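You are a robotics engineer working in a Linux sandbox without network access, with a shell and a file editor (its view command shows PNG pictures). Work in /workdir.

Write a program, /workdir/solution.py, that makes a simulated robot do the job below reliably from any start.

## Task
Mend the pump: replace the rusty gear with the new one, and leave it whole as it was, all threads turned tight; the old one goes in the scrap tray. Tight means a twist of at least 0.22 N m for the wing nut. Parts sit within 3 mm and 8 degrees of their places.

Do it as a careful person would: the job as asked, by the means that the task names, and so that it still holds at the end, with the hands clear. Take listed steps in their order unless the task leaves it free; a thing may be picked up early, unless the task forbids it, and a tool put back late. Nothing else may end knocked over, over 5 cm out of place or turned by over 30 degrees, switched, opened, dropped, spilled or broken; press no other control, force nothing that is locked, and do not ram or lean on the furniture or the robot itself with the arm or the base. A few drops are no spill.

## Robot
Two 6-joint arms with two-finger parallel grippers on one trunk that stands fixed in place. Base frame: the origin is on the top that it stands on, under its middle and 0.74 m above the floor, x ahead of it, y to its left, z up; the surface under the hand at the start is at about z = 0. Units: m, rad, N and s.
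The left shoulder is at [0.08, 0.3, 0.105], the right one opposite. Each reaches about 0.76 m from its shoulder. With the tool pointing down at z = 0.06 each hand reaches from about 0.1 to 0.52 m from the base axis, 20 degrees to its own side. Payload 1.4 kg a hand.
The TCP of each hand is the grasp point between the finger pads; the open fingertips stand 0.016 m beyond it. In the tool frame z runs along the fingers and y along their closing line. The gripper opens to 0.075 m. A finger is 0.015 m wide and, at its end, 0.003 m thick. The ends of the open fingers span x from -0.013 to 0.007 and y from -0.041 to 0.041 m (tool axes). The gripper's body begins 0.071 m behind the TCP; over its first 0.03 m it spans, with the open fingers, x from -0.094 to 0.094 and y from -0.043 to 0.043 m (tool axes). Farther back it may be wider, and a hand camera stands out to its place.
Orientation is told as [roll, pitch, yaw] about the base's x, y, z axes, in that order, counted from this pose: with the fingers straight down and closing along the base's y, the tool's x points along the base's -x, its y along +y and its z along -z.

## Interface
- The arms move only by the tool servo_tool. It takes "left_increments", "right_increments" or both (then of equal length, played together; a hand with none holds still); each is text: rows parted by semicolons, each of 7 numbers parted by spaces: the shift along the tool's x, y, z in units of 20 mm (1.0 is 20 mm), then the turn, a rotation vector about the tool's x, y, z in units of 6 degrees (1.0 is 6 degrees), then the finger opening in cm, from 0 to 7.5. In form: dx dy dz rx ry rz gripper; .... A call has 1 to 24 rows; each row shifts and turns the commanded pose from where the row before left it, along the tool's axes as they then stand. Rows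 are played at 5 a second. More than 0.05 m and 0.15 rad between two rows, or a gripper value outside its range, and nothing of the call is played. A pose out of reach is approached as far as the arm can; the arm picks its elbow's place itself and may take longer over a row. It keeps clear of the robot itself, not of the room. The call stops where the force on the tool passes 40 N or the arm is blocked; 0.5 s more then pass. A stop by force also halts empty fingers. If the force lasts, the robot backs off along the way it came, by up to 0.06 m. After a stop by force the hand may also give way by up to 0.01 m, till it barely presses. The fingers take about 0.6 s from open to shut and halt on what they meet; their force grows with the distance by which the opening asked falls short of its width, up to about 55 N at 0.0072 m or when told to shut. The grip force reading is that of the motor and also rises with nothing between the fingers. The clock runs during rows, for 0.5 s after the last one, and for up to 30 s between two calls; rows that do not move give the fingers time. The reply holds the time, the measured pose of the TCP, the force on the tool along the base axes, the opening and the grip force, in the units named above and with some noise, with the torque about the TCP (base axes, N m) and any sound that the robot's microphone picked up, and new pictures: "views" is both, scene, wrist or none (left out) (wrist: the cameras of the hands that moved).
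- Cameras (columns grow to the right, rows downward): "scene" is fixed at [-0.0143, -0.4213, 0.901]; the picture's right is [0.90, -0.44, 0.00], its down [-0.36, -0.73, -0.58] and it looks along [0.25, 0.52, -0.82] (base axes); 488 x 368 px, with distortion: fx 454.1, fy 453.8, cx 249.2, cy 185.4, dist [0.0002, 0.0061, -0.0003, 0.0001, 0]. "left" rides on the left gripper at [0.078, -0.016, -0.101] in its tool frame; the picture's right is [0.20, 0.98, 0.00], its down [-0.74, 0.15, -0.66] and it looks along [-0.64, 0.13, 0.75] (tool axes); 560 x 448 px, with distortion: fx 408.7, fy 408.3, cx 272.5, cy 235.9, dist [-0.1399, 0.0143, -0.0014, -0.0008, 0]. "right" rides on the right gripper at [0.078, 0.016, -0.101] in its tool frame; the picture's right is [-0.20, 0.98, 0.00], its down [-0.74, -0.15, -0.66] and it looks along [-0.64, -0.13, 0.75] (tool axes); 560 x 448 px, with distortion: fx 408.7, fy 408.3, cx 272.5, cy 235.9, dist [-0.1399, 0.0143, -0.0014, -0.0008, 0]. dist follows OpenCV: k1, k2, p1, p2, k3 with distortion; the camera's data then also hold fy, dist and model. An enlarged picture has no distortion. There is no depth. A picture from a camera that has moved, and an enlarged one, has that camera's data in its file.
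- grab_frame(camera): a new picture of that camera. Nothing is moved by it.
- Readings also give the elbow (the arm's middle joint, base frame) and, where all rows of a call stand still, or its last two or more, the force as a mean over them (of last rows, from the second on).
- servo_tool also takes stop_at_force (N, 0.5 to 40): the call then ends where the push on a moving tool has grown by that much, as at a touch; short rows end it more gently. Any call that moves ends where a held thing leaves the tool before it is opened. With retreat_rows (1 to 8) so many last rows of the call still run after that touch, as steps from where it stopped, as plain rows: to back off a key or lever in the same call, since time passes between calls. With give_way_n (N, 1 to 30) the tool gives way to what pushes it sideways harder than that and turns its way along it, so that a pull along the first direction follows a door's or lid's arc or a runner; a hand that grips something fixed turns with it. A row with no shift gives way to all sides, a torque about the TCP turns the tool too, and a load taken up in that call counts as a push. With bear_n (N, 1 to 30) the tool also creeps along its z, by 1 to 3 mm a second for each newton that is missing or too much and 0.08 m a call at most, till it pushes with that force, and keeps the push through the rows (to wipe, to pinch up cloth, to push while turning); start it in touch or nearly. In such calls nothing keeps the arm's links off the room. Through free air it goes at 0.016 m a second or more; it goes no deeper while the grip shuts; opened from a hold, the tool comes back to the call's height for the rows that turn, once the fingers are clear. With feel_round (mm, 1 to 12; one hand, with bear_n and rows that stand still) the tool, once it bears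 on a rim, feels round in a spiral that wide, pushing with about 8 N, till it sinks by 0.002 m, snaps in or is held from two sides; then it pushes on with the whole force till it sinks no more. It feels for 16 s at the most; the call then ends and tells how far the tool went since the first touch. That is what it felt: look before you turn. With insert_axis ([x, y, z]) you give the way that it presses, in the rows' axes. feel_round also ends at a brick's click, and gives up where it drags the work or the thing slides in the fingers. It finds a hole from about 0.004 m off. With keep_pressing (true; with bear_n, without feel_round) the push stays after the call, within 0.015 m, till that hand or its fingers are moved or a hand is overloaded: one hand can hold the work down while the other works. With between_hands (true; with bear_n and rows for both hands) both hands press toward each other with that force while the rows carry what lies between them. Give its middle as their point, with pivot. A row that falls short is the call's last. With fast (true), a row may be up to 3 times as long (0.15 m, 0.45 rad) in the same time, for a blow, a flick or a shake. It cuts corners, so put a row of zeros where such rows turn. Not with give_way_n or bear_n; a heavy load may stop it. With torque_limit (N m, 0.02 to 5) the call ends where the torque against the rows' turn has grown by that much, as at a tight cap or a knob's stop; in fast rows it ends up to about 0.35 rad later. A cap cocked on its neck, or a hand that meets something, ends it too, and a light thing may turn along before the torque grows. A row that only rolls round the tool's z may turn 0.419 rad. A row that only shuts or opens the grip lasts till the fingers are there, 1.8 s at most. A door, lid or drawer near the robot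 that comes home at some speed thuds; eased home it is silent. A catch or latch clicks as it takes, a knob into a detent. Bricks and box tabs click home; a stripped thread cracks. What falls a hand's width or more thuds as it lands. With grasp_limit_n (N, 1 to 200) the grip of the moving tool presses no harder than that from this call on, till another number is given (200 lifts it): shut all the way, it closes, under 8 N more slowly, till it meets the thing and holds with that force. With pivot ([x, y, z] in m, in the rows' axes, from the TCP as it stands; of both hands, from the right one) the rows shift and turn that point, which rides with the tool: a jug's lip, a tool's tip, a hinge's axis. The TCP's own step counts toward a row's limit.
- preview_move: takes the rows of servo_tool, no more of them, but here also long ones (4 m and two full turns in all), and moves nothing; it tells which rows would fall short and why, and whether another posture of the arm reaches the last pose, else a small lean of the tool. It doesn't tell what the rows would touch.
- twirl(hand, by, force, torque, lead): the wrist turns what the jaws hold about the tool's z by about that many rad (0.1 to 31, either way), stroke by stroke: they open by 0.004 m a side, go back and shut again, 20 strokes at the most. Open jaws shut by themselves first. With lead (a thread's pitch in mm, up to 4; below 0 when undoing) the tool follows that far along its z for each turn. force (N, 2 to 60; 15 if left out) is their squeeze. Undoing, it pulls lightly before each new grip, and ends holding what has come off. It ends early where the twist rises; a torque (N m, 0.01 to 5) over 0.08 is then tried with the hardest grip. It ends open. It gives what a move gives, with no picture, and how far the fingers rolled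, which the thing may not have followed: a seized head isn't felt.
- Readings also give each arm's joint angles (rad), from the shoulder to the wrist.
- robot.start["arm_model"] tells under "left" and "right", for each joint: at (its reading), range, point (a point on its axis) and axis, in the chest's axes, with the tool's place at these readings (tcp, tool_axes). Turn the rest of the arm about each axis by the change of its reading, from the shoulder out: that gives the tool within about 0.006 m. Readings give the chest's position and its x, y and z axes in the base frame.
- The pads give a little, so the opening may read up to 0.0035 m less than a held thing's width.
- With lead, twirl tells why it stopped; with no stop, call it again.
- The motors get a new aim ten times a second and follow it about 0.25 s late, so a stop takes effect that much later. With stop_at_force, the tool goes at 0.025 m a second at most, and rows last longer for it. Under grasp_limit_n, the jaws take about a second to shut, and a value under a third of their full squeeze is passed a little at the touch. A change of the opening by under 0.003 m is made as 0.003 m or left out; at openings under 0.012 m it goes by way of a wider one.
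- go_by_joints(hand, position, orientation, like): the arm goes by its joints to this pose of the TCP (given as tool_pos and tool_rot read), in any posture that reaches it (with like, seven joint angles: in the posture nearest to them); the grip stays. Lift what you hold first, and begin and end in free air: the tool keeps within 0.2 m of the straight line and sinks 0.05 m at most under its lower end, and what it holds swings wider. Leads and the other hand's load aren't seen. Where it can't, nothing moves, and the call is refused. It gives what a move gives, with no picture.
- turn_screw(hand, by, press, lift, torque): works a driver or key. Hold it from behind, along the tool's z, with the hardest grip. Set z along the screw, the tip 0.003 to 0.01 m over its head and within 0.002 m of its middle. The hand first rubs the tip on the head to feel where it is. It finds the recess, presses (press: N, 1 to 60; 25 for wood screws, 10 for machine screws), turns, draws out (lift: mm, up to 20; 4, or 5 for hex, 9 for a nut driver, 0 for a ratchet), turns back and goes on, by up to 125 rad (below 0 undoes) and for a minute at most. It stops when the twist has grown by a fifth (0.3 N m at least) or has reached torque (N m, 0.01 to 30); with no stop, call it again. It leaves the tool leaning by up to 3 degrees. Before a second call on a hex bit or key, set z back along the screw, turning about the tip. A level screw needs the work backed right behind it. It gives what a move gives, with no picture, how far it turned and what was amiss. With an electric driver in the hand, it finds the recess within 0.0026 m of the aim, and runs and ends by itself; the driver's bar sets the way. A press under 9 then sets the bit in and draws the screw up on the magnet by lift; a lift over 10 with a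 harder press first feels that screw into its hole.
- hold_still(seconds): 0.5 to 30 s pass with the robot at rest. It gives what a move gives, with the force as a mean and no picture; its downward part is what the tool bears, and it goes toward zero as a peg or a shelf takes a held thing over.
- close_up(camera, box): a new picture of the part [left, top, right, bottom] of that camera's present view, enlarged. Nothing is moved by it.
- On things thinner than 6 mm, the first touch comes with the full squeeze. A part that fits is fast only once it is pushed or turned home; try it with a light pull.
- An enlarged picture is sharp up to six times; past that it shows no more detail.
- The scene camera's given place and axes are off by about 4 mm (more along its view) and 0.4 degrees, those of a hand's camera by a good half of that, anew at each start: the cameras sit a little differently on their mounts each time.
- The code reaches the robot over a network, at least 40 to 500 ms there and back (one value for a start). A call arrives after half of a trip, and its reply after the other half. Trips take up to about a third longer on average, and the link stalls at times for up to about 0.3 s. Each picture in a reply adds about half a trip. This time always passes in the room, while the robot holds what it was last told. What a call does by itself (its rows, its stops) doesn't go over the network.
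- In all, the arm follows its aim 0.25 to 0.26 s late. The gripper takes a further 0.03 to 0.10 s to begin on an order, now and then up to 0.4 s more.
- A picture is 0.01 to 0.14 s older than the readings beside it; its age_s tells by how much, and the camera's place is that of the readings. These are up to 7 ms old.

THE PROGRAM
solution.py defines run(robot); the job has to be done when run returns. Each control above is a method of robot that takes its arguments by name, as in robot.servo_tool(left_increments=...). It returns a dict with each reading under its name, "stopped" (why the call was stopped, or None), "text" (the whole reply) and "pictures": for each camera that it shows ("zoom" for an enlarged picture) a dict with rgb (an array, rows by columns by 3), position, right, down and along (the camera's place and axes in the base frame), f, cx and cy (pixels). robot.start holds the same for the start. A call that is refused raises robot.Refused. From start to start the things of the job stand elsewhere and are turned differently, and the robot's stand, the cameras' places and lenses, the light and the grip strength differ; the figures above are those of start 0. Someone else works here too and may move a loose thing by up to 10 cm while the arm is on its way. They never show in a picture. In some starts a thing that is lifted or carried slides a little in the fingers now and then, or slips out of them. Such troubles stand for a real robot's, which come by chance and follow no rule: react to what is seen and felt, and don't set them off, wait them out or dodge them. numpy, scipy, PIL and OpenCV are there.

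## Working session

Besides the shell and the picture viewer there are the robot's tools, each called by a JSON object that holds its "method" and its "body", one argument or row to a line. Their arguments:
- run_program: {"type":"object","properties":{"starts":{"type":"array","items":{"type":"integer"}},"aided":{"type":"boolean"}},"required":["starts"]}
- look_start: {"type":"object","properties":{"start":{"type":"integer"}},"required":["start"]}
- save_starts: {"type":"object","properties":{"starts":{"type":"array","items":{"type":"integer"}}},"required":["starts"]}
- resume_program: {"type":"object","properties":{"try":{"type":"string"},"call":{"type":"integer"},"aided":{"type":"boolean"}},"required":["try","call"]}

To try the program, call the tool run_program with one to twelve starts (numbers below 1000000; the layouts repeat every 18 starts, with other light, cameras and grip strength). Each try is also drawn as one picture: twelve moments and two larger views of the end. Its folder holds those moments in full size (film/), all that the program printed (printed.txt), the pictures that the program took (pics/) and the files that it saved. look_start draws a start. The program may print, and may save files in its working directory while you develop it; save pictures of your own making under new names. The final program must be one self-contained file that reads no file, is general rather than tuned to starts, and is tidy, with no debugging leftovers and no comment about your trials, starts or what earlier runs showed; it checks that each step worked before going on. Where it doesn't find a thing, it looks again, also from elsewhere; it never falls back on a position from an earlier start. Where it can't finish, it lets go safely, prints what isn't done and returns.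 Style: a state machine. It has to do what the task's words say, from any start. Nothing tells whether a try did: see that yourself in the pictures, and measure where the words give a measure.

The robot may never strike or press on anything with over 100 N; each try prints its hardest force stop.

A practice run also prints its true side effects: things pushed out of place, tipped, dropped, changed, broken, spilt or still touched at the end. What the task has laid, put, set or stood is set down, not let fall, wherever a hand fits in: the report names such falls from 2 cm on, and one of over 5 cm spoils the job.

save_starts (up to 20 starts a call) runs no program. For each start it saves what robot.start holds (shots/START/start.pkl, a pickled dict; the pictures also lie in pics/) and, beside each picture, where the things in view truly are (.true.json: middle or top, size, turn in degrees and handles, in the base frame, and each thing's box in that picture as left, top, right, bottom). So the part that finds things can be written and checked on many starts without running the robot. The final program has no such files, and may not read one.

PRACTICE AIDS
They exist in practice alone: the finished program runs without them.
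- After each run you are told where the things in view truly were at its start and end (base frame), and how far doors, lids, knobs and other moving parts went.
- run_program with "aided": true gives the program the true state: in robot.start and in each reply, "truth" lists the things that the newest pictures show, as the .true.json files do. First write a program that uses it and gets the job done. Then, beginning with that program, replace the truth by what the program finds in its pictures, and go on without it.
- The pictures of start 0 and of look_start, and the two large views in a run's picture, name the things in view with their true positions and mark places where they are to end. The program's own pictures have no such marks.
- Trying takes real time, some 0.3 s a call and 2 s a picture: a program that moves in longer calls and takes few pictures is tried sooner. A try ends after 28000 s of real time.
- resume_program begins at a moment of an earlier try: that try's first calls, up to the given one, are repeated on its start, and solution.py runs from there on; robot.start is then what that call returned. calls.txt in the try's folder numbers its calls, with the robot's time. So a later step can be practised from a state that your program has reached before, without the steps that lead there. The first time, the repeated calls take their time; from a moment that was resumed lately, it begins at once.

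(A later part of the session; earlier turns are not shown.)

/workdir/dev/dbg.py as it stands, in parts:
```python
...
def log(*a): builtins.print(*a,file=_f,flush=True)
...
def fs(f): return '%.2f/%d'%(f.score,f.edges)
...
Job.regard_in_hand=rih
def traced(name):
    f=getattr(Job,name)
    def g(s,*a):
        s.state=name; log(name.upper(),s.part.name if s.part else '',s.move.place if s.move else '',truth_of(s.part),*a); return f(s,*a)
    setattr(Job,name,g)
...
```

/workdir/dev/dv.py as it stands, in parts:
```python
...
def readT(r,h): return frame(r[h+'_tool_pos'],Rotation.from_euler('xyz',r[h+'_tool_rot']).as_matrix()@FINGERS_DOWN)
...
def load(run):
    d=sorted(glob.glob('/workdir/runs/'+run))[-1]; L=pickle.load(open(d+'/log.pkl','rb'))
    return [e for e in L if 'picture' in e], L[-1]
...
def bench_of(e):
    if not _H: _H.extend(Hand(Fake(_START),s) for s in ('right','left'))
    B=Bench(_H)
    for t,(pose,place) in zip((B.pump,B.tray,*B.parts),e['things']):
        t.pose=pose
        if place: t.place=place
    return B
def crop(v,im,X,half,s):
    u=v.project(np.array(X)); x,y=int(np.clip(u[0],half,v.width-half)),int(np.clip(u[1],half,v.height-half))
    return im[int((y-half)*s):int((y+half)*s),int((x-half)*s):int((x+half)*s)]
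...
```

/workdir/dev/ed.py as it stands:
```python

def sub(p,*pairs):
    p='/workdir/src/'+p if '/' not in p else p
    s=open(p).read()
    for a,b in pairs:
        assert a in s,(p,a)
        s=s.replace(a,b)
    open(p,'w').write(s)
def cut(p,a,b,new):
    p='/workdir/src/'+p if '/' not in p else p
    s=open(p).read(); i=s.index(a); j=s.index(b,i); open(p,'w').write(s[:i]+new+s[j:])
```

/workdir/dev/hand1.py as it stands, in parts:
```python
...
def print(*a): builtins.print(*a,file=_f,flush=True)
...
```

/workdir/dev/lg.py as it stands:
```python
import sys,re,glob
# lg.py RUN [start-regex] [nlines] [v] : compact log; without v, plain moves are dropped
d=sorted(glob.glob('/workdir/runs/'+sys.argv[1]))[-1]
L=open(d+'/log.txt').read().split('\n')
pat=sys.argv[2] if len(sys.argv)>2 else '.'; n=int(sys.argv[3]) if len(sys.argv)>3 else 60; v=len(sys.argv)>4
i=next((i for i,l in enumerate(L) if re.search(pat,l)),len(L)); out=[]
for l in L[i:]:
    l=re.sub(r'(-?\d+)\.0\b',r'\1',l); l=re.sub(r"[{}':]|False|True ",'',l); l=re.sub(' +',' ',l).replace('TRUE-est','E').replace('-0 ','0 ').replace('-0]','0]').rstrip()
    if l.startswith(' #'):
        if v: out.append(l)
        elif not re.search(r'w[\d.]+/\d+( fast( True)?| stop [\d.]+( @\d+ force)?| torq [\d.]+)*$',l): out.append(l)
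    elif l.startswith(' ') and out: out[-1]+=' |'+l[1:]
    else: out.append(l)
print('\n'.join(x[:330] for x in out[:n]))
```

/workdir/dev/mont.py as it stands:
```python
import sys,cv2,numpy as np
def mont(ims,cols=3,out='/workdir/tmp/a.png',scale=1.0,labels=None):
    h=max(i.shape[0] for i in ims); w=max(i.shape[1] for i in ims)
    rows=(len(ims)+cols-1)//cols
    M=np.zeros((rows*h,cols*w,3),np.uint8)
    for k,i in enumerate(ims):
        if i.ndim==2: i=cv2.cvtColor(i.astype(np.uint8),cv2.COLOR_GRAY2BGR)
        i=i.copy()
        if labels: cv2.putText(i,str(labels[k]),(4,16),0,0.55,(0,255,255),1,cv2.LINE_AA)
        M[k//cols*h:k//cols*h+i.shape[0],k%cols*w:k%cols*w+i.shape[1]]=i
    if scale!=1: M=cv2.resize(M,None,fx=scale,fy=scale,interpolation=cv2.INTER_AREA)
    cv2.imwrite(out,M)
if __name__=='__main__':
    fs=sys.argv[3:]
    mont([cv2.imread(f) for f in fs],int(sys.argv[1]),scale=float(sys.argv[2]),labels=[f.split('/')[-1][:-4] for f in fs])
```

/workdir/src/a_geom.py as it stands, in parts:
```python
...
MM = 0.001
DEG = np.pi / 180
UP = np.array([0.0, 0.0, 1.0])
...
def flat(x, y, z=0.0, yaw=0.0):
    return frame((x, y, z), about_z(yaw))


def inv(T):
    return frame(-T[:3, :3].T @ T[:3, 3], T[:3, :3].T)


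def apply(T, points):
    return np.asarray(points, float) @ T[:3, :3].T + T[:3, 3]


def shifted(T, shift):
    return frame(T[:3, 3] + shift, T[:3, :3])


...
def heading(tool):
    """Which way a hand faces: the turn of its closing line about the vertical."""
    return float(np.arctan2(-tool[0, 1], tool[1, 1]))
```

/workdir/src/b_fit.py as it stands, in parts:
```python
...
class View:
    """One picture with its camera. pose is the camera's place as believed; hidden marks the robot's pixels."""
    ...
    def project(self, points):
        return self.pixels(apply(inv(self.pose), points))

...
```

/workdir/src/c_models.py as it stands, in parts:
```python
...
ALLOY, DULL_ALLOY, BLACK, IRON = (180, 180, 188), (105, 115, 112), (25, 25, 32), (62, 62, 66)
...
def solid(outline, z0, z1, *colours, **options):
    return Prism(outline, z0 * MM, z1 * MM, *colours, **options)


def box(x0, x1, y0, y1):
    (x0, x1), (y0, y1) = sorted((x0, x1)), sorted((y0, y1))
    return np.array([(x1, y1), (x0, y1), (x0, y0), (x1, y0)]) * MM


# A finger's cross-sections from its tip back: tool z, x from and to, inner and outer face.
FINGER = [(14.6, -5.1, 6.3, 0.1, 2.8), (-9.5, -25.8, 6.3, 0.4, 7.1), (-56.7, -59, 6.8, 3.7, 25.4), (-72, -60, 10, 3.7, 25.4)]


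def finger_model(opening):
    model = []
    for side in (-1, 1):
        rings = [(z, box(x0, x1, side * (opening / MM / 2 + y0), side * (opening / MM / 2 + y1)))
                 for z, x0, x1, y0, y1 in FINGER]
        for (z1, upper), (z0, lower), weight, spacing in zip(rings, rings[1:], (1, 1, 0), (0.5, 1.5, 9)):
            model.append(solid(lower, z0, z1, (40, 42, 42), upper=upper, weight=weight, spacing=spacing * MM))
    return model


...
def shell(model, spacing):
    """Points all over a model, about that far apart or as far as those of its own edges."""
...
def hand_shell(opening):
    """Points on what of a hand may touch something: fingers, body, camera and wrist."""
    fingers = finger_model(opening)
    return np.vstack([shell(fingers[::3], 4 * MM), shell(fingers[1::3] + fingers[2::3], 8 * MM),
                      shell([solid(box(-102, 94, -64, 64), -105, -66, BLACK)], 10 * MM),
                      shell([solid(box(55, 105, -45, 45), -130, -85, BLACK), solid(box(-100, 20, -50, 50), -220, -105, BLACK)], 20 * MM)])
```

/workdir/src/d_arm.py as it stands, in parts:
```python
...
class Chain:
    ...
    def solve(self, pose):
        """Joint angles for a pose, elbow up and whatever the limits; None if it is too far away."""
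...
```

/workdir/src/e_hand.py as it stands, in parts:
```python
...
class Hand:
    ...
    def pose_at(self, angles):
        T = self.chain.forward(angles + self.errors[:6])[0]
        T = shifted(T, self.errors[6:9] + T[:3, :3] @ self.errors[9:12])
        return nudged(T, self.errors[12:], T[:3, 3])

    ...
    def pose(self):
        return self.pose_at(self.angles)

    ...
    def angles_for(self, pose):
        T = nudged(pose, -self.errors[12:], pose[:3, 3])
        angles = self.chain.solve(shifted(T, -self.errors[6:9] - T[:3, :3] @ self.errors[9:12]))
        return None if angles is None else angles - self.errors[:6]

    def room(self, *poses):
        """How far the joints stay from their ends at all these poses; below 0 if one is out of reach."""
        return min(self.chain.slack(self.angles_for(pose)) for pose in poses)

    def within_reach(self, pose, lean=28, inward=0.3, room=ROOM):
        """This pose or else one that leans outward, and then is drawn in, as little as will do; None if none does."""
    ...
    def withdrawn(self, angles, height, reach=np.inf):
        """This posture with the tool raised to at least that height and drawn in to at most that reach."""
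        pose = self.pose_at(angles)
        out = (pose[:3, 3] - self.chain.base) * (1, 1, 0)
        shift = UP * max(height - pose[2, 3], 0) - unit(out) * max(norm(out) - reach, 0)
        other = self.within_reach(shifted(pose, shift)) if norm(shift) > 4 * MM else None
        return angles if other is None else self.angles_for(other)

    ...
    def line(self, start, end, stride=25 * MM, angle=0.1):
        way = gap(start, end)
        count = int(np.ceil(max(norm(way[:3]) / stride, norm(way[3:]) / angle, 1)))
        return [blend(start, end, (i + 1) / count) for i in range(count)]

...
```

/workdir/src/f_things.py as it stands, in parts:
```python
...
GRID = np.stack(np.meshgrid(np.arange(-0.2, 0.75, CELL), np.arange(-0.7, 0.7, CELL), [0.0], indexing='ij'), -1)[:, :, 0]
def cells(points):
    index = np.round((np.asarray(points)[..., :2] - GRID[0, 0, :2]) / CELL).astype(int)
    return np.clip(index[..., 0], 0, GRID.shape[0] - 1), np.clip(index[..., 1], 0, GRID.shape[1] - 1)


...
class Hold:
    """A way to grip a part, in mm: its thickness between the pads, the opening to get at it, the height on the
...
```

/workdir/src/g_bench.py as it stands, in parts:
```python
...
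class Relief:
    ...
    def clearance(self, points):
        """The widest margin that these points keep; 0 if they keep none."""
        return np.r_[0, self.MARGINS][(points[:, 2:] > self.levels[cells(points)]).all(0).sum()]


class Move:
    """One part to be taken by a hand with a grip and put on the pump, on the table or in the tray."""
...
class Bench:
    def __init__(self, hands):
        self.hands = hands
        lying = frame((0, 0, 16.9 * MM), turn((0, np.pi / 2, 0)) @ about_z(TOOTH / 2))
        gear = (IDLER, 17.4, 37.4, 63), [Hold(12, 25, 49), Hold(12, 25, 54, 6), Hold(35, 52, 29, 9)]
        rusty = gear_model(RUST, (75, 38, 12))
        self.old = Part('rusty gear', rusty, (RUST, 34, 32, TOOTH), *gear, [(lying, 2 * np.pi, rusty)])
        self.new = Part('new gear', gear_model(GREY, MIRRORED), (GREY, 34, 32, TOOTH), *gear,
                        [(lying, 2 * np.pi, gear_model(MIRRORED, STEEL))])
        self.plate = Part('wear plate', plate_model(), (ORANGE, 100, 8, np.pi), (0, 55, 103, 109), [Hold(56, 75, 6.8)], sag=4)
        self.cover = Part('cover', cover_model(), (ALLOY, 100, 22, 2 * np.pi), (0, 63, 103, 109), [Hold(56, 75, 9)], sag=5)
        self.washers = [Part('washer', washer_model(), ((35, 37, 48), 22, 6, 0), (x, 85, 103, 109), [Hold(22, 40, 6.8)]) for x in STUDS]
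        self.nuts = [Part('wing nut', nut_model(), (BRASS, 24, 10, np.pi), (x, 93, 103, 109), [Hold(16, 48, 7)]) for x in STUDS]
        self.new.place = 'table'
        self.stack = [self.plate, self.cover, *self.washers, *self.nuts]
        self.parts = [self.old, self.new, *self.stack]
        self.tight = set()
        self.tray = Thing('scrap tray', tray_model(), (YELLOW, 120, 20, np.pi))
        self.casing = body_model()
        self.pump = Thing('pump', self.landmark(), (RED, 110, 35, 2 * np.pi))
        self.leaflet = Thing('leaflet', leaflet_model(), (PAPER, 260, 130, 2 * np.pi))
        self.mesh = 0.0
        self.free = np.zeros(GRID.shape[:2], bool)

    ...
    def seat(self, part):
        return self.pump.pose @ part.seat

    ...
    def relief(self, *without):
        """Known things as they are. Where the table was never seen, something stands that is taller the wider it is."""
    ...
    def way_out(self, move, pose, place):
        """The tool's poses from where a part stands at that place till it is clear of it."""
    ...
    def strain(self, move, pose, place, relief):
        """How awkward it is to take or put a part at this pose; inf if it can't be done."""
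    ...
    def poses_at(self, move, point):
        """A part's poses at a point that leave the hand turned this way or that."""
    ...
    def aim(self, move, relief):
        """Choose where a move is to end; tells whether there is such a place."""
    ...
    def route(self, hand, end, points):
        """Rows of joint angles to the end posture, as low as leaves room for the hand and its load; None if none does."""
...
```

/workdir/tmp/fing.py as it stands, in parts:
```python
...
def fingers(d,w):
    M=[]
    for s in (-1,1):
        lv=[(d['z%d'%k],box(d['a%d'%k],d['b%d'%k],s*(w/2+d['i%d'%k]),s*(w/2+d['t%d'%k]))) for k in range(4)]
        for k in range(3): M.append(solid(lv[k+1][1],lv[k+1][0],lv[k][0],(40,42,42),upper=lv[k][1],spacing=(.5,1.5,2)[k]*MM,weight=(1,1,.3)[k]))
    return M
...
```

View /workdir/tmp/a.png

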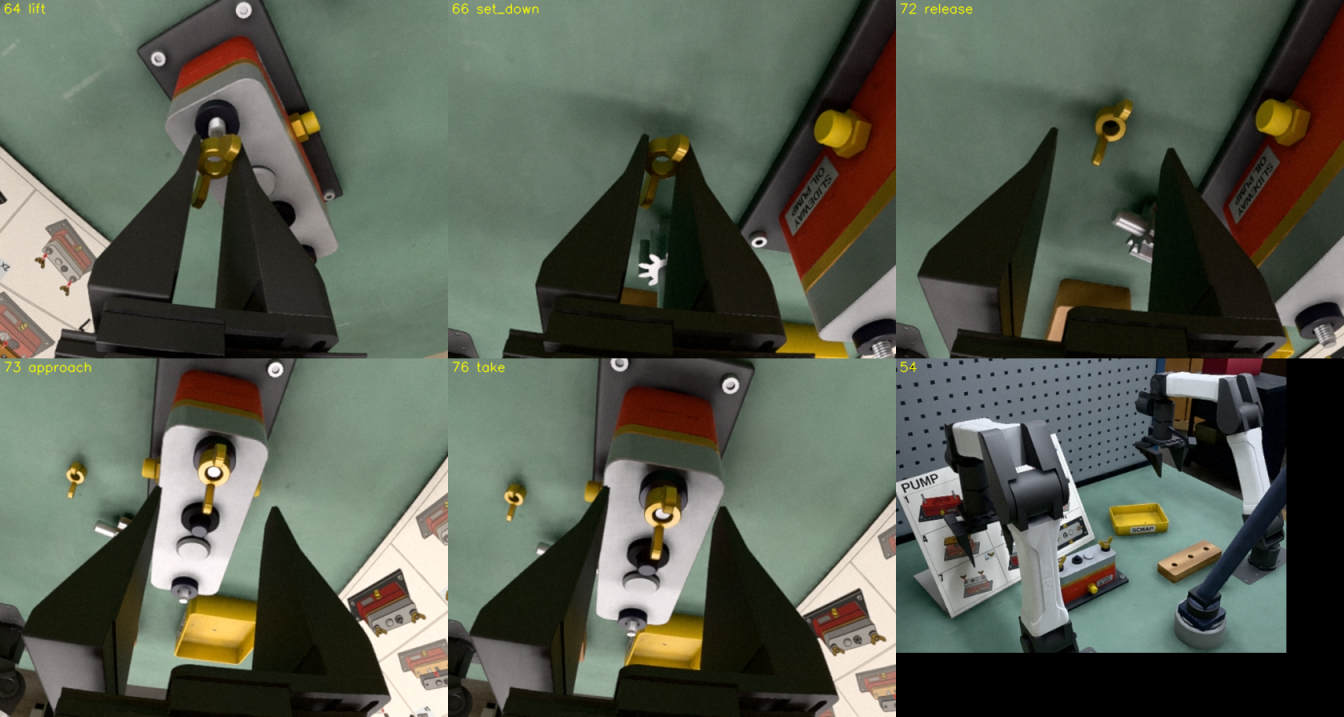

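```bash
cd /workdir; cat > tmp/e.py <<'E'
exec(open('/workdir/dev/dv.py').read())
ims=[]
for k,side in ((2,'left'),(11,'right'),(13,'left'),(6,'left')):
    S=pickle.load(open(f'shots/{k}/start.pkl','rb')); v=View(S['pictures']['scene']); T=readT(S,side)
    s=5; im=cv2.resize(v.rgb[:,:,::-1],None,fx=s,fy=s,interpolation=cv2.INTER_CUBIC)
    im=(255*(im/255.)**.55).astype(np.uint8); im2=im.copy()
    for m,col in ((finger_model(.075),(0,255,0)),([solid(box(-102, 94, -64, 64), -105, -66, BLACK)],(255,0,255))):
        for p in m:
            for a,b in [(p.low[i],p.low[i-1]) for i in range(4)]+[(p.high[i],p.high[i-1]) for i in range(4)]+[(p.high[i],p.low[i]) for i in range(4)]:
                u=(v.project(apply(T,[a,b]))+.5)*s; cv2.line(im2,tuple(u[0].astype(int)),tuple(u[1].astype(int)),col,1,cv2.LINE_AA)
    X=apply(T,(0,0,-.06)); h=85 if k==2 else 65
    ims+=[cv2.resize(crop(v,i,X,h,s),(560,560)) for i in (im,im2)]
mont([ims[i] for i in (0,2,4,1,3,5)],3)
E
python3 tmp/e.py
```

```text
(no output)
```

View /workdir/tmp/a.png

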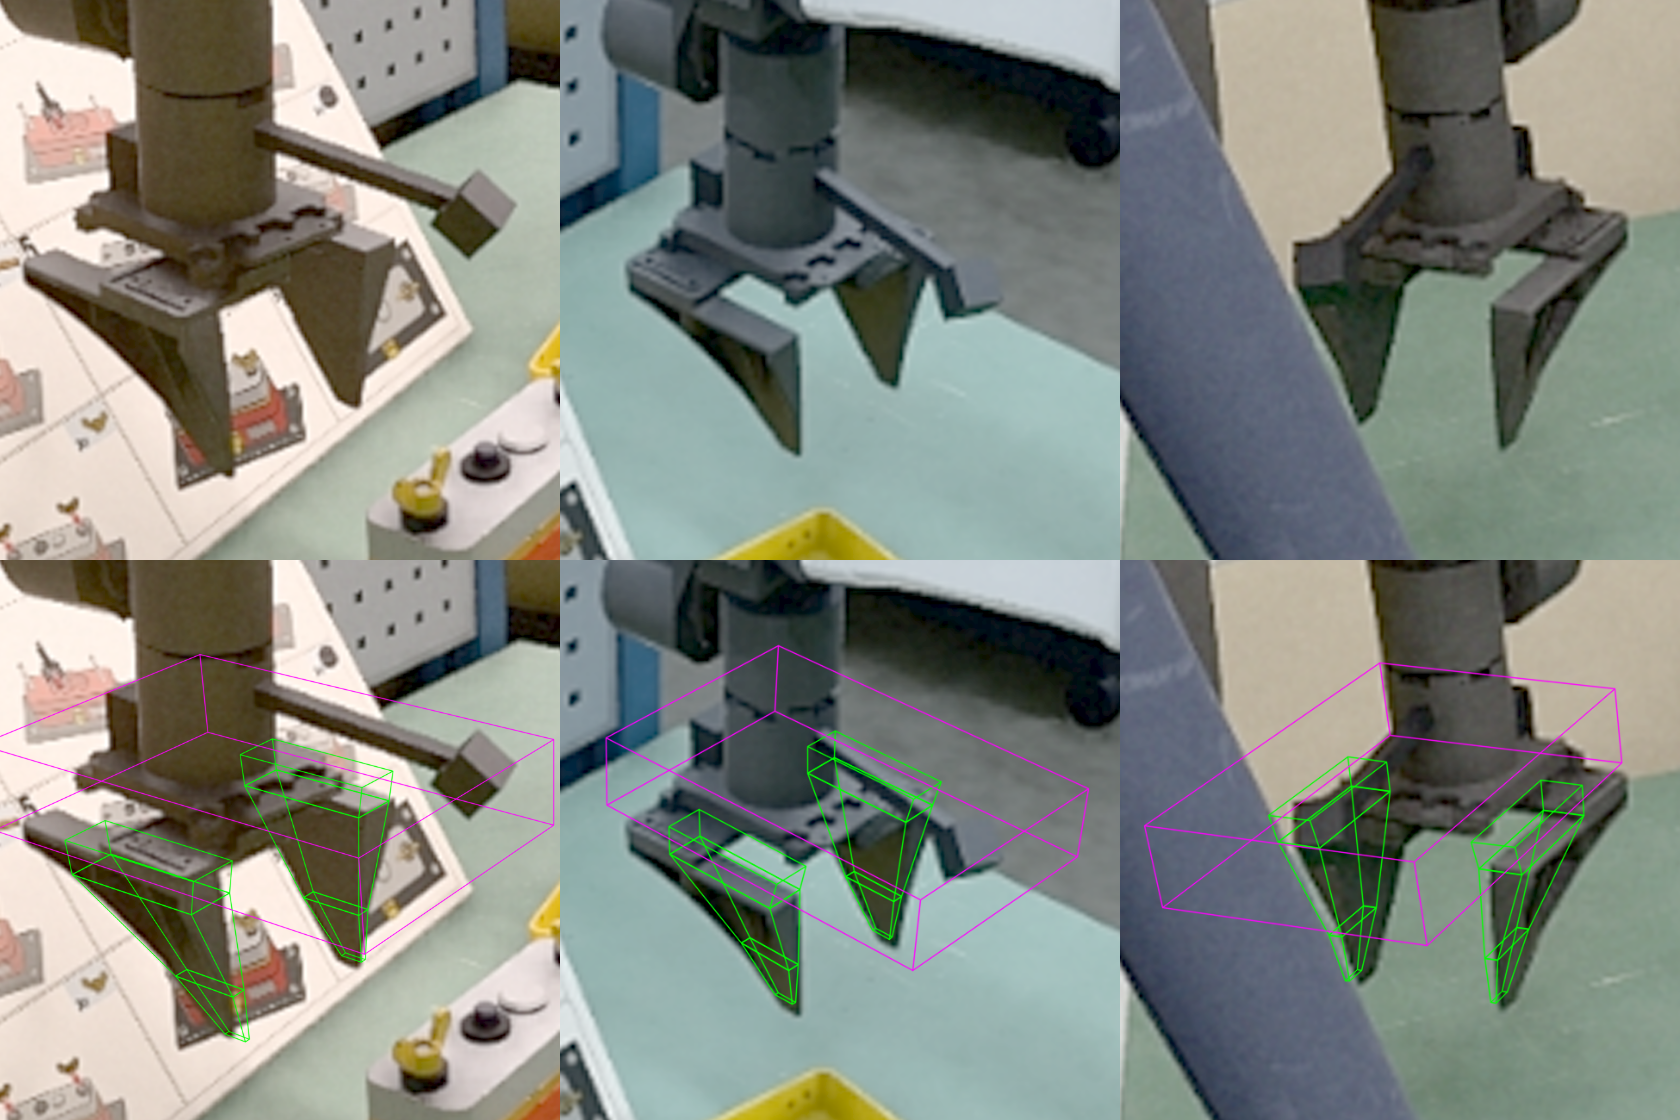

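```bash
cd /workdir; cat > tmp/e.py <<'E'
exec(open('/workdir/dev/dv.py').read())
ims=[]
for k,side,y in ((2,'left',.048),(11,'right',-.048),(11,'right',.048),(13,'left',-.048),(2,'left',0.016),(5,'right',.048)):
    S=pickle.load(open(f'shots/{k}/start.pkl','rb')); v=View(S['pictures']['scene']); T=readT(S,side)
    xs,zs=np.meshgrid(np.arange(-130,120,.4),np.arange(-170,40,.4))
    u=v.project(apply(T,np.stack([xs*MM,np.full_like(xs,y),zs*MM],-1))).astype(np.float32)
    im=cv2.remap(v.rgb[:,:,::-1],u,None,cv2.INTER_CUBIC); im=(255*(im/255.)**.55).astype(np.uint8)
    for x in range(-120,120,20): cv2.line(im,(int((x+130)/.4),0),(int((x+130)/.4),999),(0,0,255) if x==0 else (0,200,0),1); cv2.putText(im,str(x),(int((x+130)/.4),520),0,.4,(255,0,0))
    for z in range(-160,40,20): cv2.line(im,(0,int((z+170)/.4)),(999,int((z+170)/.4)),(0,0,255) if z==0 else (0,200,0),1); cv2.putText(im,str(z),(0,int((z+170)/.4)),0,.4,(255,0,0))
    print(k,apply(inv(T),v.pose[:3,3]))
    ims.append(im)
mont([ims[i] for i in (0,2,3,5)],2)
E
python3 tmp/e.py
```

```text
2 [ 0.4336  0.4674 -0.3671]
11 [ 0.5517  0.7227 -0.6636]
11 [ 0.5517  0.7227 -0.6636]
13 [ 0.7931 -0.5108 -0.4992]
2 [ 0.4336  0.4674 -0.3671]
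5 [ 0.7207  0.889  -0.9495]
```

View /workdir/tmp/a.png

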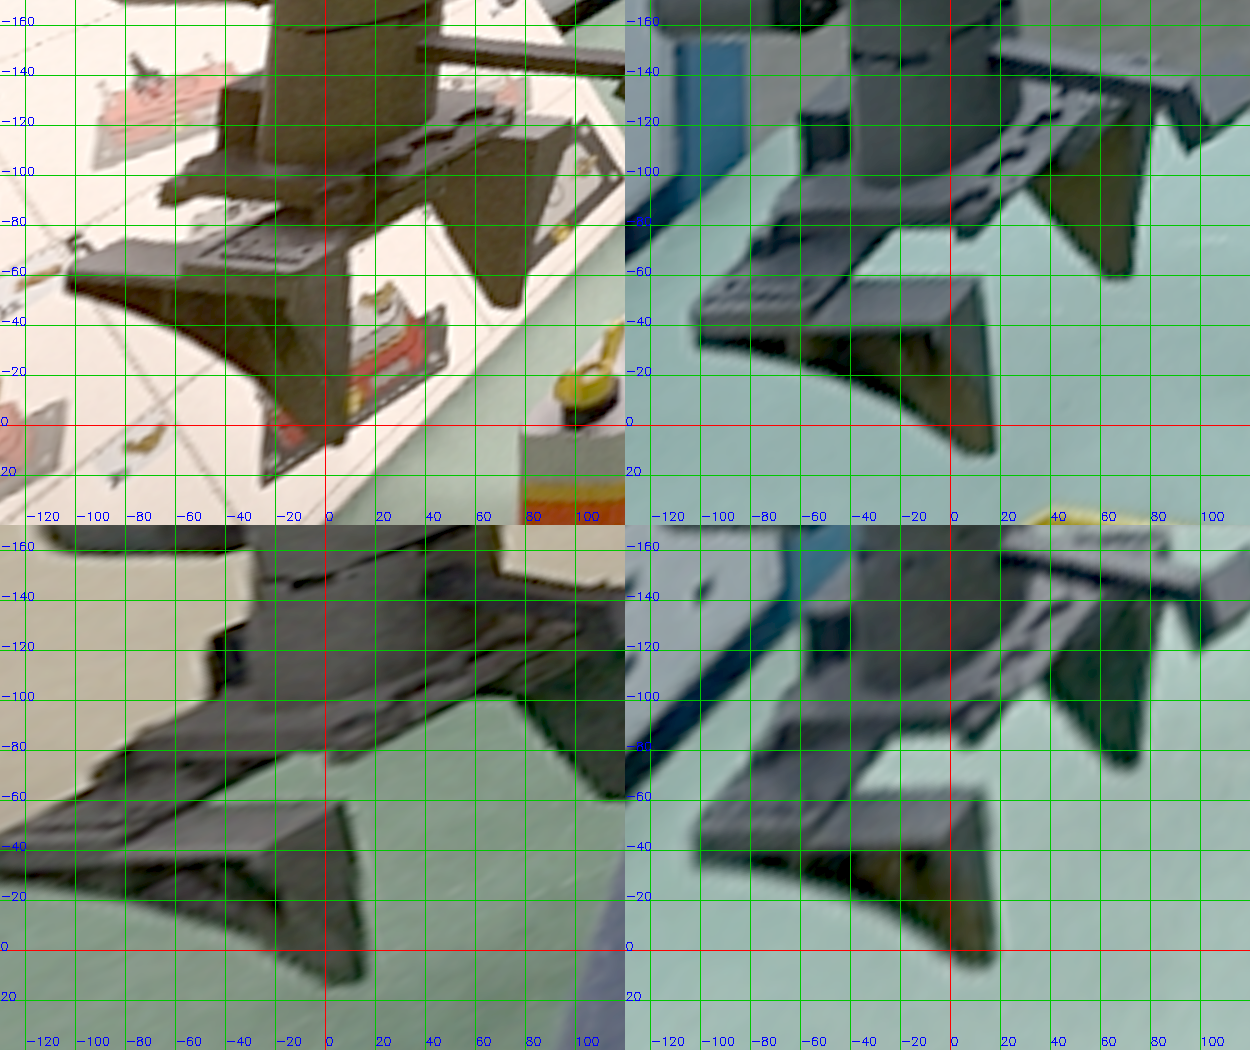

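```bash
cd /workdir; python3 - <<'E'
exec(open('dev/ed.py').read())
sub('c_models.py',("""# A finger's cross-sections from its tip back: tool z, x from and to, inner and outer face.
FINGER = [(14.6, -5.1, 6.3, 0.1, 2.8), (-9.5, -25.8, 6.3, 0.4, 7.1), (-56.7, -59, 6.8, 3.7, 25.4), (-72, -60, 10, 3.7, 25.4)]


def finger_model(opening):""","""# A finger's cross-sections from its tip back (tool z, x from and to, inner and outer face): as much of it as the
# hand's camera sees, and all of it.
FINGER = [(14.6, -5.1, 6.3, 0.1, 2.8), (-9.5, -25.8, 6.3, 0.4, 7.1), (-56.7, -59, 6.8, 3.7, 25.4), (-72, -60, 10, 3.7, 25.4)]
WHOLE_FINGER = [(14.6, -5.5, 6.5, 0.1, 2.8), (-9.5, -30, 7, 0.4, 7.5), (-51, -95, 8, 3, 26), (-72, -95, 10, 3, 26)]


def finger_model(opening, sections=FINGER):"""),("for z, x0, x1, y0, y1 in FINGER]","for z, x0, x1, y0, y1 in sections]"))
s=open('src/c_models.py').read(); i=s.index("    fingers = finger_model(opening)\n    return np.vstack")
s=s[:i]+'''    fingers = finger_model(opening, WHOLE_FINGER)
    blocks = [solid(box(-96, 10, -45, 45), -110, -70, BLACK), solid(box(58, 97, -36, 36), -125, -82, BLACK)]
    return np.vstack([shell(fingers[::3], 4 * MM), shell(fingers[1::3] + fingers[2::3], 6 * MM), shell(blocks, 10 * MM),
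                      shell([solid(box(-100, 40, -50, 50), -220, -110, BLACK)], 20 * MM)])
'''
open('src/c_models.py','w').write(s)
sub('/workdir/dev/dbg.py',("def traced(name):","""class Dumper(pickle.Pickler):
    def reducer_override(s,o):
        n=type(o).__name__
        if isinstance(o,Spy): return (int,())
        if n in('Job','Hand','Chain','Bench','Thing','Part','Hold','Move','Prism','Relief','View','Fit'):
            return (eval,('object.__new__(__import__("builtins").CLASSES["%s"])'%n,),{k:(None if k=='picture' else v) for k,v in o.__dict__.items()})
        return NotImplemented
import gzip
NDUMP=[0]
def dump(j):
    NDUMP[0]+=1
    if NDUMP[0]<7:
        with gzip.open('job%d.pkl.gz'%NCALL[0],'wb',1) as f: Dumper(f).dump(j)
def traced(name):"""),("s.state=name; log(","s.state=name; name=='weigh' and dump(s); log("))
open('dev/dv.py','a').write('''
import builtins,gzip
def job_of(run,call=None):
    d=sorted(glob.glob('/workdir/runs/'+run))[-1]; fs=sorted(glob.glob(d+'/job*.gz'),key=lambda f:int(f.split('job')[-1].split('.')[0]))
    builtins.CLASSES=globals(); return pickle.load(gzip.open(fs[0] if call is None else d+'/job%d.pkl.gz'%call))
def show(T): return '(%.0f %.0f %.0f)'%tuple(T[:3,3]*1e3)
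''')
E
python3 -c "
exec(open('/workdir/dev/dv.py').read()); print(len(hand_shell(.025)))"
python3 tmp/pl.py 2>&1 | cut -c1-260; python3 dev/lg.py 015_start54 'LIFT new gear' 4 v;  python3 dev/lg.py 015_start67 'LIFT rusty gear' 40
```

```text
2471
0 3s rus:R l12 h24>0 | new:L l0 h-89>-40
1 3s rus:R l20 h35>0 | new:L l0 h-2>-4
2 4s rus:L l0 h-71>-105 | new*:R l-80 h112>0(128 -28 17) | new*:R l-55 h0>104(200 120 0) | new:L l9 h7>-78
3 3s rus:R l20 h35>0 | new:L l0 h44>-52
4 3s rus:L l25 h-63>0 | new:L l6 h-45>-57
5 3s rus:R l9 h33>0 | new:L l-0 h-7>-43
6 3s rus:R l16 h39>0 | new:L l12 h7>-40
7 3s rus:R l20 h35>0 | new:L l0 h5>-4
8 3s rus:R l20 h35>0 | new:L l9 h-38>-55
9 3s rus:R l12 h24>0 | new:L l9 h-2>-49
10 3s rus:L l16 h-48>0 | new:L l3 h-66>-57
11 3s rus:R l16 h39>0 | new:L l16 h7>-34
12 3s rus:L l6 h-44>0 | new:R l25 h4>25
13 3s rus:R l9 h-9>0 | new:L l9 h-6>-87
14 3s rus:R l9 h33>0 | new:R l9 h-10>30
15 3s rus:R l20 h35>0 | new:L l-0 h9>-55
16 3s rus:R l20 h35>0 | new:L l-0 h6>-55
17 4s rus:R l9 h33>0 | new:L l9 h1>-49
LIFT new gear pump E[2.2 2 -0.2] dy1 tilt0/0
 #228 l t619 n6 [68.5 -149.3 81.8] y-13.4 t3.3 lag[-0.1 1.5 -2.8] F[0.3 2 -2.6] Tz-0.01 w10.9/5 |inhand 0.03/219 0.50/197 [-0.6 0.1 -0.5 -0.1 -0.5 -0.5] E[0.9 1.5 -0.9] dy0 tilt0/1
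CARRY new gear pump E[0.9 1.5 -0.9] dy0 tilt0/1
WEIGH new gear pump E[0.9 1.5 -0.9] dy0 tilt0/1 the hand has no clear way
LIFT rusty gear tray E[0.6 -0.4 0.1] dy1 tilt0/0 |inhand 0.09/219 0.46/218 [-1.3 0.2 0.6 -0.2 -1 -0.5] E[-0.6 -1.2 0.7] dy0 tilt1/1
CARRY rusty gear tray E[-0.6 -1.2 0.7] dy0 tilt1/1
WEIGH rusty gear tray E[-0.6 -1.2 0.7] dy0 tilt1/1 the hand has no clear way
RECOVER rusty gear tray E[-0.6 -1.2 0.7] dy0 tilt1/1
CARRY rusty gear tray E[-0.2 -1.7 0.6] dy0 tilt1/1
WEIGH rusty gear tray E[-0.2 -1.7 0.6] dy0 tilt1/1 the hand has no clear way
RECOVER rusty gear tray E[-0.2 -1.7 0.6] dy0 tilt1/1
CARRY rusty gear tray E[-0.5 -1.8 0.2] dy0 tilt1/1
WEIGH rusty gear tray E[-0.5 -1.8 0.2] dy0 tilt1/1 the hand has no clear way
RECOVER rusty gear tray E[-0.5 -1.8 0.2] dy0 tilt1/1
CARRY rusty gear tray E[-0.6 -0.7 0.1] dy0 tilt1/1 |spot scrap tray 0.55/95 [0.6 2.8 -0.7 -0.1 0.2 0.7]
SET_DOWN rusty gear tray E[0.9 -1.2 -0.2] dy0 tilt0/0 |inhand 0.13/216 0.48/218 [-0.6 -0.1 0.4 0.1 -0.4 0] E[0.6 -1.4 0.2] dy0 tilt0/1
RELEASE rusty gear tray E[1.5 -1.7 1.1] dy0 tilt1/0 |spot rusty gear 0.47/289 [-0.5 0.3 -0.5 0 0 0.1]
CHOOSE rusty gear tray E[1 -1.8 1] dy0 tilt0/0
APPROACH new gear pump E[0.1 -1.5 0.5] dy0 tilt0/0 |spot new gear 0.36/197 [0.8 -1.5 -0.4 0 0 0.1] |spot new gear 0.33/312 [0.6 0.8 -0.4 0.1 0 0.1]
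TAKE new gear pump E[-1.4 -0.7 0.9] dy0 tilt0/0 |spot new gear 0.36/279 [-2.8 0.5 -0.9 -0.1 -0.1 -0.1]
LIFT new gear pump E[1.5 -0.3 1.4] dy0 tilt1/0 |inhand 0.00/216 0.45/225 [-0.7 -0.1 -0.1 -0.1 -0.4 -0.6] E[0.4 -1.1 1.3] dy-1 tilt1/1
CARRY new gear pump E[0.4 -1.1 1.3] dy-1 tilt1/1
WEIGH new gear pump E[0.4 -1.1 1.3] dy-1 tilt1/1 the hand has no clear way
RECOVER new gear pump E[0.4 -1.1 1.3] dy-1 tilt1/1
CARRY new gear pump E[-0.1 -0.6 0.3] dy0 tilt2/2
WEIGH new gear pump E[-0.1 -0.6 0.3] dy0 tilt2/2 the hand has no clear way
RECOVER new gear pump E[-0.1 -0.6 0.3] dy0 tilt2/2
CARRY new gear pump E[0.4 -1.2 1.1] dy0 tilt3/3
WEIGH new gear pump E[0.4 -1.2 1.1] dy0 tilt3/3 the hand has no clear way
RECOVER new gear pump E[0.4 -1.2 1.1] dy0 tilt3/3
CARRY new gear pump E[-0.8 -1.1 1.1] dy0 tilt3/3
WEIGH new gear pump E[-0.8 -1.1 1.1] dy0 tilt3/3 the hand has no clear way
RECOVER new gear pump E[-0.8 -1.1 1.1] dy0 tilt3/3
CARRY new gear pump E[-1 0.2 0.1] dy0 tilt3/3
WEIGH new gear pump E[-1 0.2 0.1] dy0 tilt3/3 the hand has no clear way
RECOVER new gear pump E[-1 0.2 0.1] dy0 tilt3/3
CARRY new gear pump E[-0.8 -0.1 1.3] dy0 tilt4/4
WEIGH new gear pump E[-0.8 -0.1 1.3] dy0 tilt4/4 the hand has no clear way
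RECOVER new gear pump E[-0.8 -0.1 1.3] dy0 tilt4/4
CARRY new gear pump E[-1 -1.6 0.3] dy0 tilt4/4
WEIGH new gear pump E[-1 -1.6 0.3] dy0 tilt4/4 the hand has no clear way
RECOVER new gear pump E[-1 -1.6 0.3] dy0 tilt4/4
CARRY new gear pump E[-0.3 -1.4 0.2] dy0 tilt4/4
WEIGH new gear pump E[-0.3 -1.4 0.2] dy0 tilt4/4 the hand has no clear way
```

```bash
cd /workdir; cat > tmp/rt.py <<'E'
exec(open('/workdir/dev/dv.py').read())
def setup(run,part,state='lift'):
    L,last=load(run); e=[e for e in L if e['part']==part and e['state']==state][0]
    B=bench_of(e); B.free=np.unpackbits(last['free'])[:GRID.shape[0]*GRID.shape[1]].reshape(GRID.shape[:2])>0
    h=B.hands[e['side']=='left']; h.errors[:]=0; h.aim=h.read=e['pose']; h.angles=h.chain.solve(e['pose']); h.width=e['width']
    t=last['first']['pump leaflet']; B.leaflet.pose=flat(*t['centre'][:2],0,t['yaw']*DEG)
    p=B.parts[part]; p.pose=e['fits'][-1][1]
    m=Move(p,h,p.holds[0],inv(p.pose)@e['pose']); m.place='tray' if part==0 else 'pump'; rel=B.relief(p); print('aim',B.aim(m,rel))
    pts=np.vstack([hand_shell(.013),apply(inv(m.grip),p.shell)]); over=B.way_out(m,m.goal,m.place)[-1]
    return B,h,m,pts,over
if __name__=='__main__':
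  ims=[]
  for run,part in (('015_start54',1),('015_start67',0),('015_start67',1)):
    B,h,m,pts,over=setup(run,part); end=h.angles_for(h.within_reach(over)); rel=B.relief()
    print(run,h.side,show(h.pose),show(over),B.route(h,end,pts) is not None)
    for reach,height in itertools.product((np.inf,.28,.18),(.13,.18,.23)):
        start=h.aimed
        stops = [start, h.withdrawn(start, height), h.withdrawn(start, height, reach),h.withdrawn(end, height, reach), h.withdrawn(end, height), end]
        print(reach,height,[show(h.pose_at(s)) for s in stops[1:-1]],' '.join(''.join('012345'[np.searchsorted(rel.MARGINS,rel.clearance(apply(h.pose_at(q),pts)),'right')] for q in np.linspace(a,b,8)) for a,b in zip(stops,stops[1:])))
    im=cv2.applyColorMap(np.clip(rel.levels[...,0]*1200,0,255).astype(np.uint8),cv2.COLORMAP_JET)
    for T in (h.pose,over): im[cells(apply(T,pts))]=255
    ims.append(im[::-1,::-1])
  mont(ims,3)
E
python3 tmp/rt.py
```

```text
aim FalseTraceback (most recent call last):
  File "/workdir/tmp/rt.py", line 14, in <module>
    B,h,m,pts,over=setup(run,part); end=h.angles_for(h.within_reach(over)); rel=B.relief()
                   ~~~~~^^^^^^^^^^
  File "/workdir/tmp/rt.py", line 9, in setup
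    pts=np.vstack([hand_shell(.013),apply(inv(m.grip),p.shell)]); over=B.way_out(m,m.goal,m.place)[-1]
                                                                       ~~~~~~~~~^^^^^^^^^^^^^^^^^^
  File "/workdir/src/g_bench.py", line 121, in way_out
    rise = {'pump': part.clear + 3 * MM - pose[2, 3], 'tray': 45 * MM, 'table': 25 * MM}[place]
                                          ~~~~^^^^^^
TypeError: 'NoneType' object is not subscriptable
```

View /workdir/tmp/a.png

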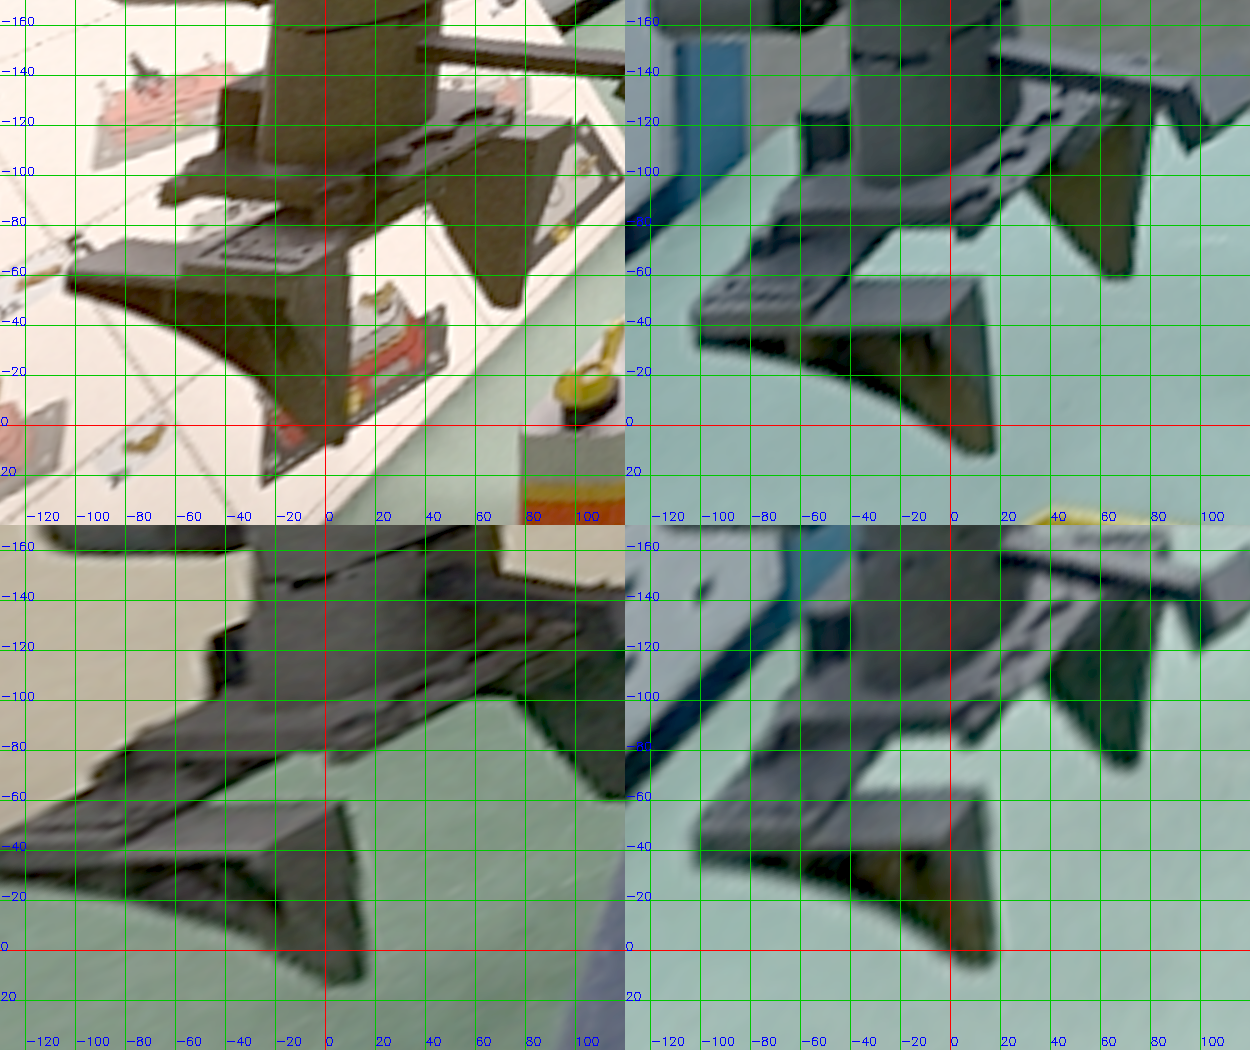

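```bash
cd /workdir; cat > tmp/e.py <<'E'
exec(open('/workdir/tmp/rt.py').read().split("if __name__")[0].replace("pts=np.vstack","return B,h,m,rel\n    pts=np.vstack"))
B,h,m,rel=setup('015_start54',1)
print(m.grip,[ (p.name,p.place) for p in B.parts])
for pose in B.poses_at(m,B.seat(m.part)[:3,3]):
    P=B.way_out(m,pose,'pump'); print(round(heading(P[0])/DEG),[round(h.room(p),2) for p in P],rel.clearance(apply(P[0],hand_shell(m.hold.opening))),B.strain(m,pose,'pump',rel))
E
python3 tmp/e.py
```

```text
aim False
[[-0.7037  0.7098  0.0316 -0.0008]
 [ 0.7091  0.7044 -0.0331  0.0007]
 [-0.0457 -0.0009 -0.999   0.0585]
 [ 0.      0.      0.      1.    ]] [('rusty gear', 'tray'), ('new gear', 'hand'), ('wear plate', 'table'), ('cover', 'table'), ('washer', 'table'), ('washer', 'table'), ('wing nut', 'table'), ('wing nut', 'table')]
-153 [0.35, 0.21] 0.0 inf
-153 [0.35, 0.21] 0.0 inf
-117 [0.43, 0.23] 0.0 inf
-117 [0.43, 0.23] 0.0 inf
-81 [0.44, 0.25] 0.0 inf
-81 [0.44, 0.25] 0.0 inf
-45 [0.44, 0.25] 0.0 inf
-45 [0.44, 0.25] 0.0 inf
-9 [0.44, 0.25] 0.0 inf
-9 [0.44, 0.25] 0.0 inf
27 [0.43, 0.23] 0.0 inf
27 [0.43, 0.23] 0.0 inf
63 [0.26, 0.2] 0.0 inf
```

```bash
cd /workdir; cat >> tmp/e.py <<'E'
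for k in (4,6,8):
    pose=B.poses_at(m,B.seat(m.part)[:3,3])[k]; P=B.way_out(m,pose,'pump')[0]; S=hand_shell(m.hold.opening); W=apply(P,S); lv=rel.levels[cells(W)][:,0]; bad=W[:,2]<=lv
    print(bad.sum(),np.c_[S[bad],apply(inv(B.pump.pose),W[bad]),lv[bad]][::max(1,bad.sum()//4)]*1e3)
E
python3 tmp/e.py | tail -16
```

```text
-45 [0.44, 0.25] 0.0 inf
-45 [0.44, 0.25] 0.0 inf
-9 [0.44, 0.25] 0.0 inf
-9 [0.44, 0.25] 0.0 inf
27 [0.43, 0.23] 0.0 inf
27 [0.43, 0.23] 0.0 inf
63 [0.26, 0.2] 0.0 inf
1 [[-48.4597 -13.94   -26.1     62.7555  -6.968  104.1758 105.    ]]
2 [[-37.0723 -27.4    -26.1     59.0631   4.8598 103.6672 105.    ]
 [-33.3791 -27.4    -26.1     56.4334   2.2721 103.4983 105.    ]]
11 [[  6.9037  26.1667 -23.3333 -12.244   -4.5699  98.8436 101.    ]
 [  0.0299  26.1667 -23.3333 -11.1153   2.2033  99.158  101.    ]
 [  7.3333  23.3362 -23.3333  -9.5226  -5.4586  98.8265 101.    ]
 [  6.8172  23.0833 -16.4167  -9.1302  -4.6806  91.9409 101.    ]
 [  1.2249  23.0833 -16.4167  -8.2119   0.8298  92.1967 101.    ]
 [  7.1667  23.0833 -16.4167  -9.1876  -5.025   91.9249 101.    ]]
```

```bash
cd /workdir; python3 - <<'E'
exec(open('dev/ed.py').read())
sub('g_bench.py',("[Hold(12, 25, 49), Hold(12, 25, 54, 6)","[Hold(12, 22, 53), Hold(12, 25, 54, 6)"))
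sub('/workdir/tmp/rt.py',("m=Move(p,h,p.holds[0],inv(p.pose)@e['pose'])","m=Move(p,h,p.holds[0],shifted(inv(p.pose)@e['pose'],UP*.004))"))
E
python3 tmp/rt.py
```

```text
aim True
015_start54 left (69 -149 82) (243 98 128) False
inf 0.13 ['(69 -148 130)', '(69 -148 130)', '(243 98 128)', '(243 98 128)'] 44445555 55555555 54455402 22222222 22222222
inf 0.18 ['(69 -147 180)', '(69 -147 180)', '(243 99 180)', '(243 99 180)'] 44555553 33333333 31455544 44444444 44443322
inf 0.23 ['(68 -146 229)', '(68 -146 229)', '(241 100 230)', '(241 100 230)'] 44555420 00000000 00345555 55555555 55555432
0.28 0.13 ['(69 -148 130)', '(65 20 130)', '(243 98 128)', '(243 98 128)'] 44445555 55300000 00155332 22222222 22222222
0.28 0.18 ['(69 -147 180)', '(65 21 180)', '(243 99 180)', '(243 99 180)'] 44555553 32000000 00355554 44444444 44443322
0.28 0.23 ['(68 -146 229)', '(65 23 230)', '(241 100 230)', '(241 100 230)'] 44555420 00000000 00555555 55555555 55555432
0.18 0.13 ['(69 -148 130)', '(63 120 130)', '(181 167 130)', '(243 98 128)'] 44445555 54000035 55555555 54430002 22222222
0.18 0.18 ['(69 -147 180)', '(63 121 180)', '(181 167 180)', '(243 99 180)'] 44555553 30000055 55555555 55555444 44443322
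0.18 0.23 ['(68 -146 229)', '(63 139 229)', '(179 169 229)', '(241 100 230)'] 44555420 00000555 55555555 55555555 55555432
aim True
015_start67 right (305 38 129) (241 -131 115) False
inf 0.13 ['(305 38 129)', '(305 38 129)', '(241 -131 130)', '(241 -131 130)'] 11111111 11111111 13245555 55555555 55555555
inf 0.18 ['(304 38 180)', '(304 38 180)', '(241 -131 180)', '(241 -131 180)'] 11023334 44444444 45455555 55555555 55555555
inf 0.23 ['(303 36 229)', '(303 36 229)', '(240 -132 230)', '(240 -132 230)'] 10334555 55555555 55555555 55555555 55555555
0.28 0.13 ['(305 38 129)', '(224 -73 130)', '(241 -131 130)', '(241 -131 130)'] 11111111 13001555 55555555 55555555 55555555
0.28 0.18 ['(304 38 180)', '(224 -73 180)', '(241 -131 180)', '(241 -131 180)'] 11023334 45444555 55555555 55555555 55555555
0.28 0.23 ['(303 36 229)', '(223 -74 230)', '(240 -132 230)', '(240 -132 230)'] 10334555 55555555 55555555 55555555 55555555
0.18 0.13 ['(305 38 129)', '(166 -154 130)', '(191 -177 130)', '(241 -131 130)'] 11111111 10255555 55555555 55555555 55555555
0.18 0.18 ['(304 38 180)', '(166 -154 180)', '(191 -177 180)', '(241 -131 180)'] 11023334 45555555 55555555 55555555 55555555
0.18 0.23 ['(303 36 229)', '(164 -156 229)', '(190 -179 229)', '(240 -132 230)'] 10334555 55555555 55555555 55555555 55555555
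aim True
015_start67 right (419 14 88) (304 36 131) False
inf 0.13 ['(418 13 130)', '(418 13 130)', '(304 36 131)', '(304 36 131)'] 44445555 55555555 55543001 11111111 11111111
inf 0.18 ['(417 12 179)', '(417 12 179)', '(303 35 180)', '(303 35 180)'] 44555555 55555555 55555444 44444444 43333111
inf 0.23 ['(416 12 229)', '(416 12 229)', '(303 34 229)', '(303 34 229)'] 45555555 55555555 55555555 55555555 55553301
0.28 0.13 ['(418 13 130)', '(271 -116 130)', '(224 -73 131)', '(304 36 131)'] 44445555 55555554 44444555 55520021 11111111
0.28 0.18 ['(417 12 179)', '(271 -116 180)', '(224 -73 180)', '(303 35 180)'] 44555555 55555555 55555555 55544444 43333111
0.28 0.23 ['(416 12 229)', '(270 -116 230)', '(224 -74 230)', '(303 34 229)'] 45555555 55555555 55555555 55555555 55553301
0.18 0.13 ['(418 13 130)', '(195 -182 130)', '(166 -154 131)', '(304 36 131)'] 44445555 55555545 55555555 55555201 11111111
0.18 0.18 ['(417 12 179)', '(195 -182 180)', '(166 -154 180)', '(303 35 180)'] 44555555 55555555 55555555 55555554 43333111
0.18 0.23 ['(416 12 229)', '(194 -183 230)', '(165 -156 230)', '(303 34 229)'] 45555555 55555555 55555555 55555555 55553301
```

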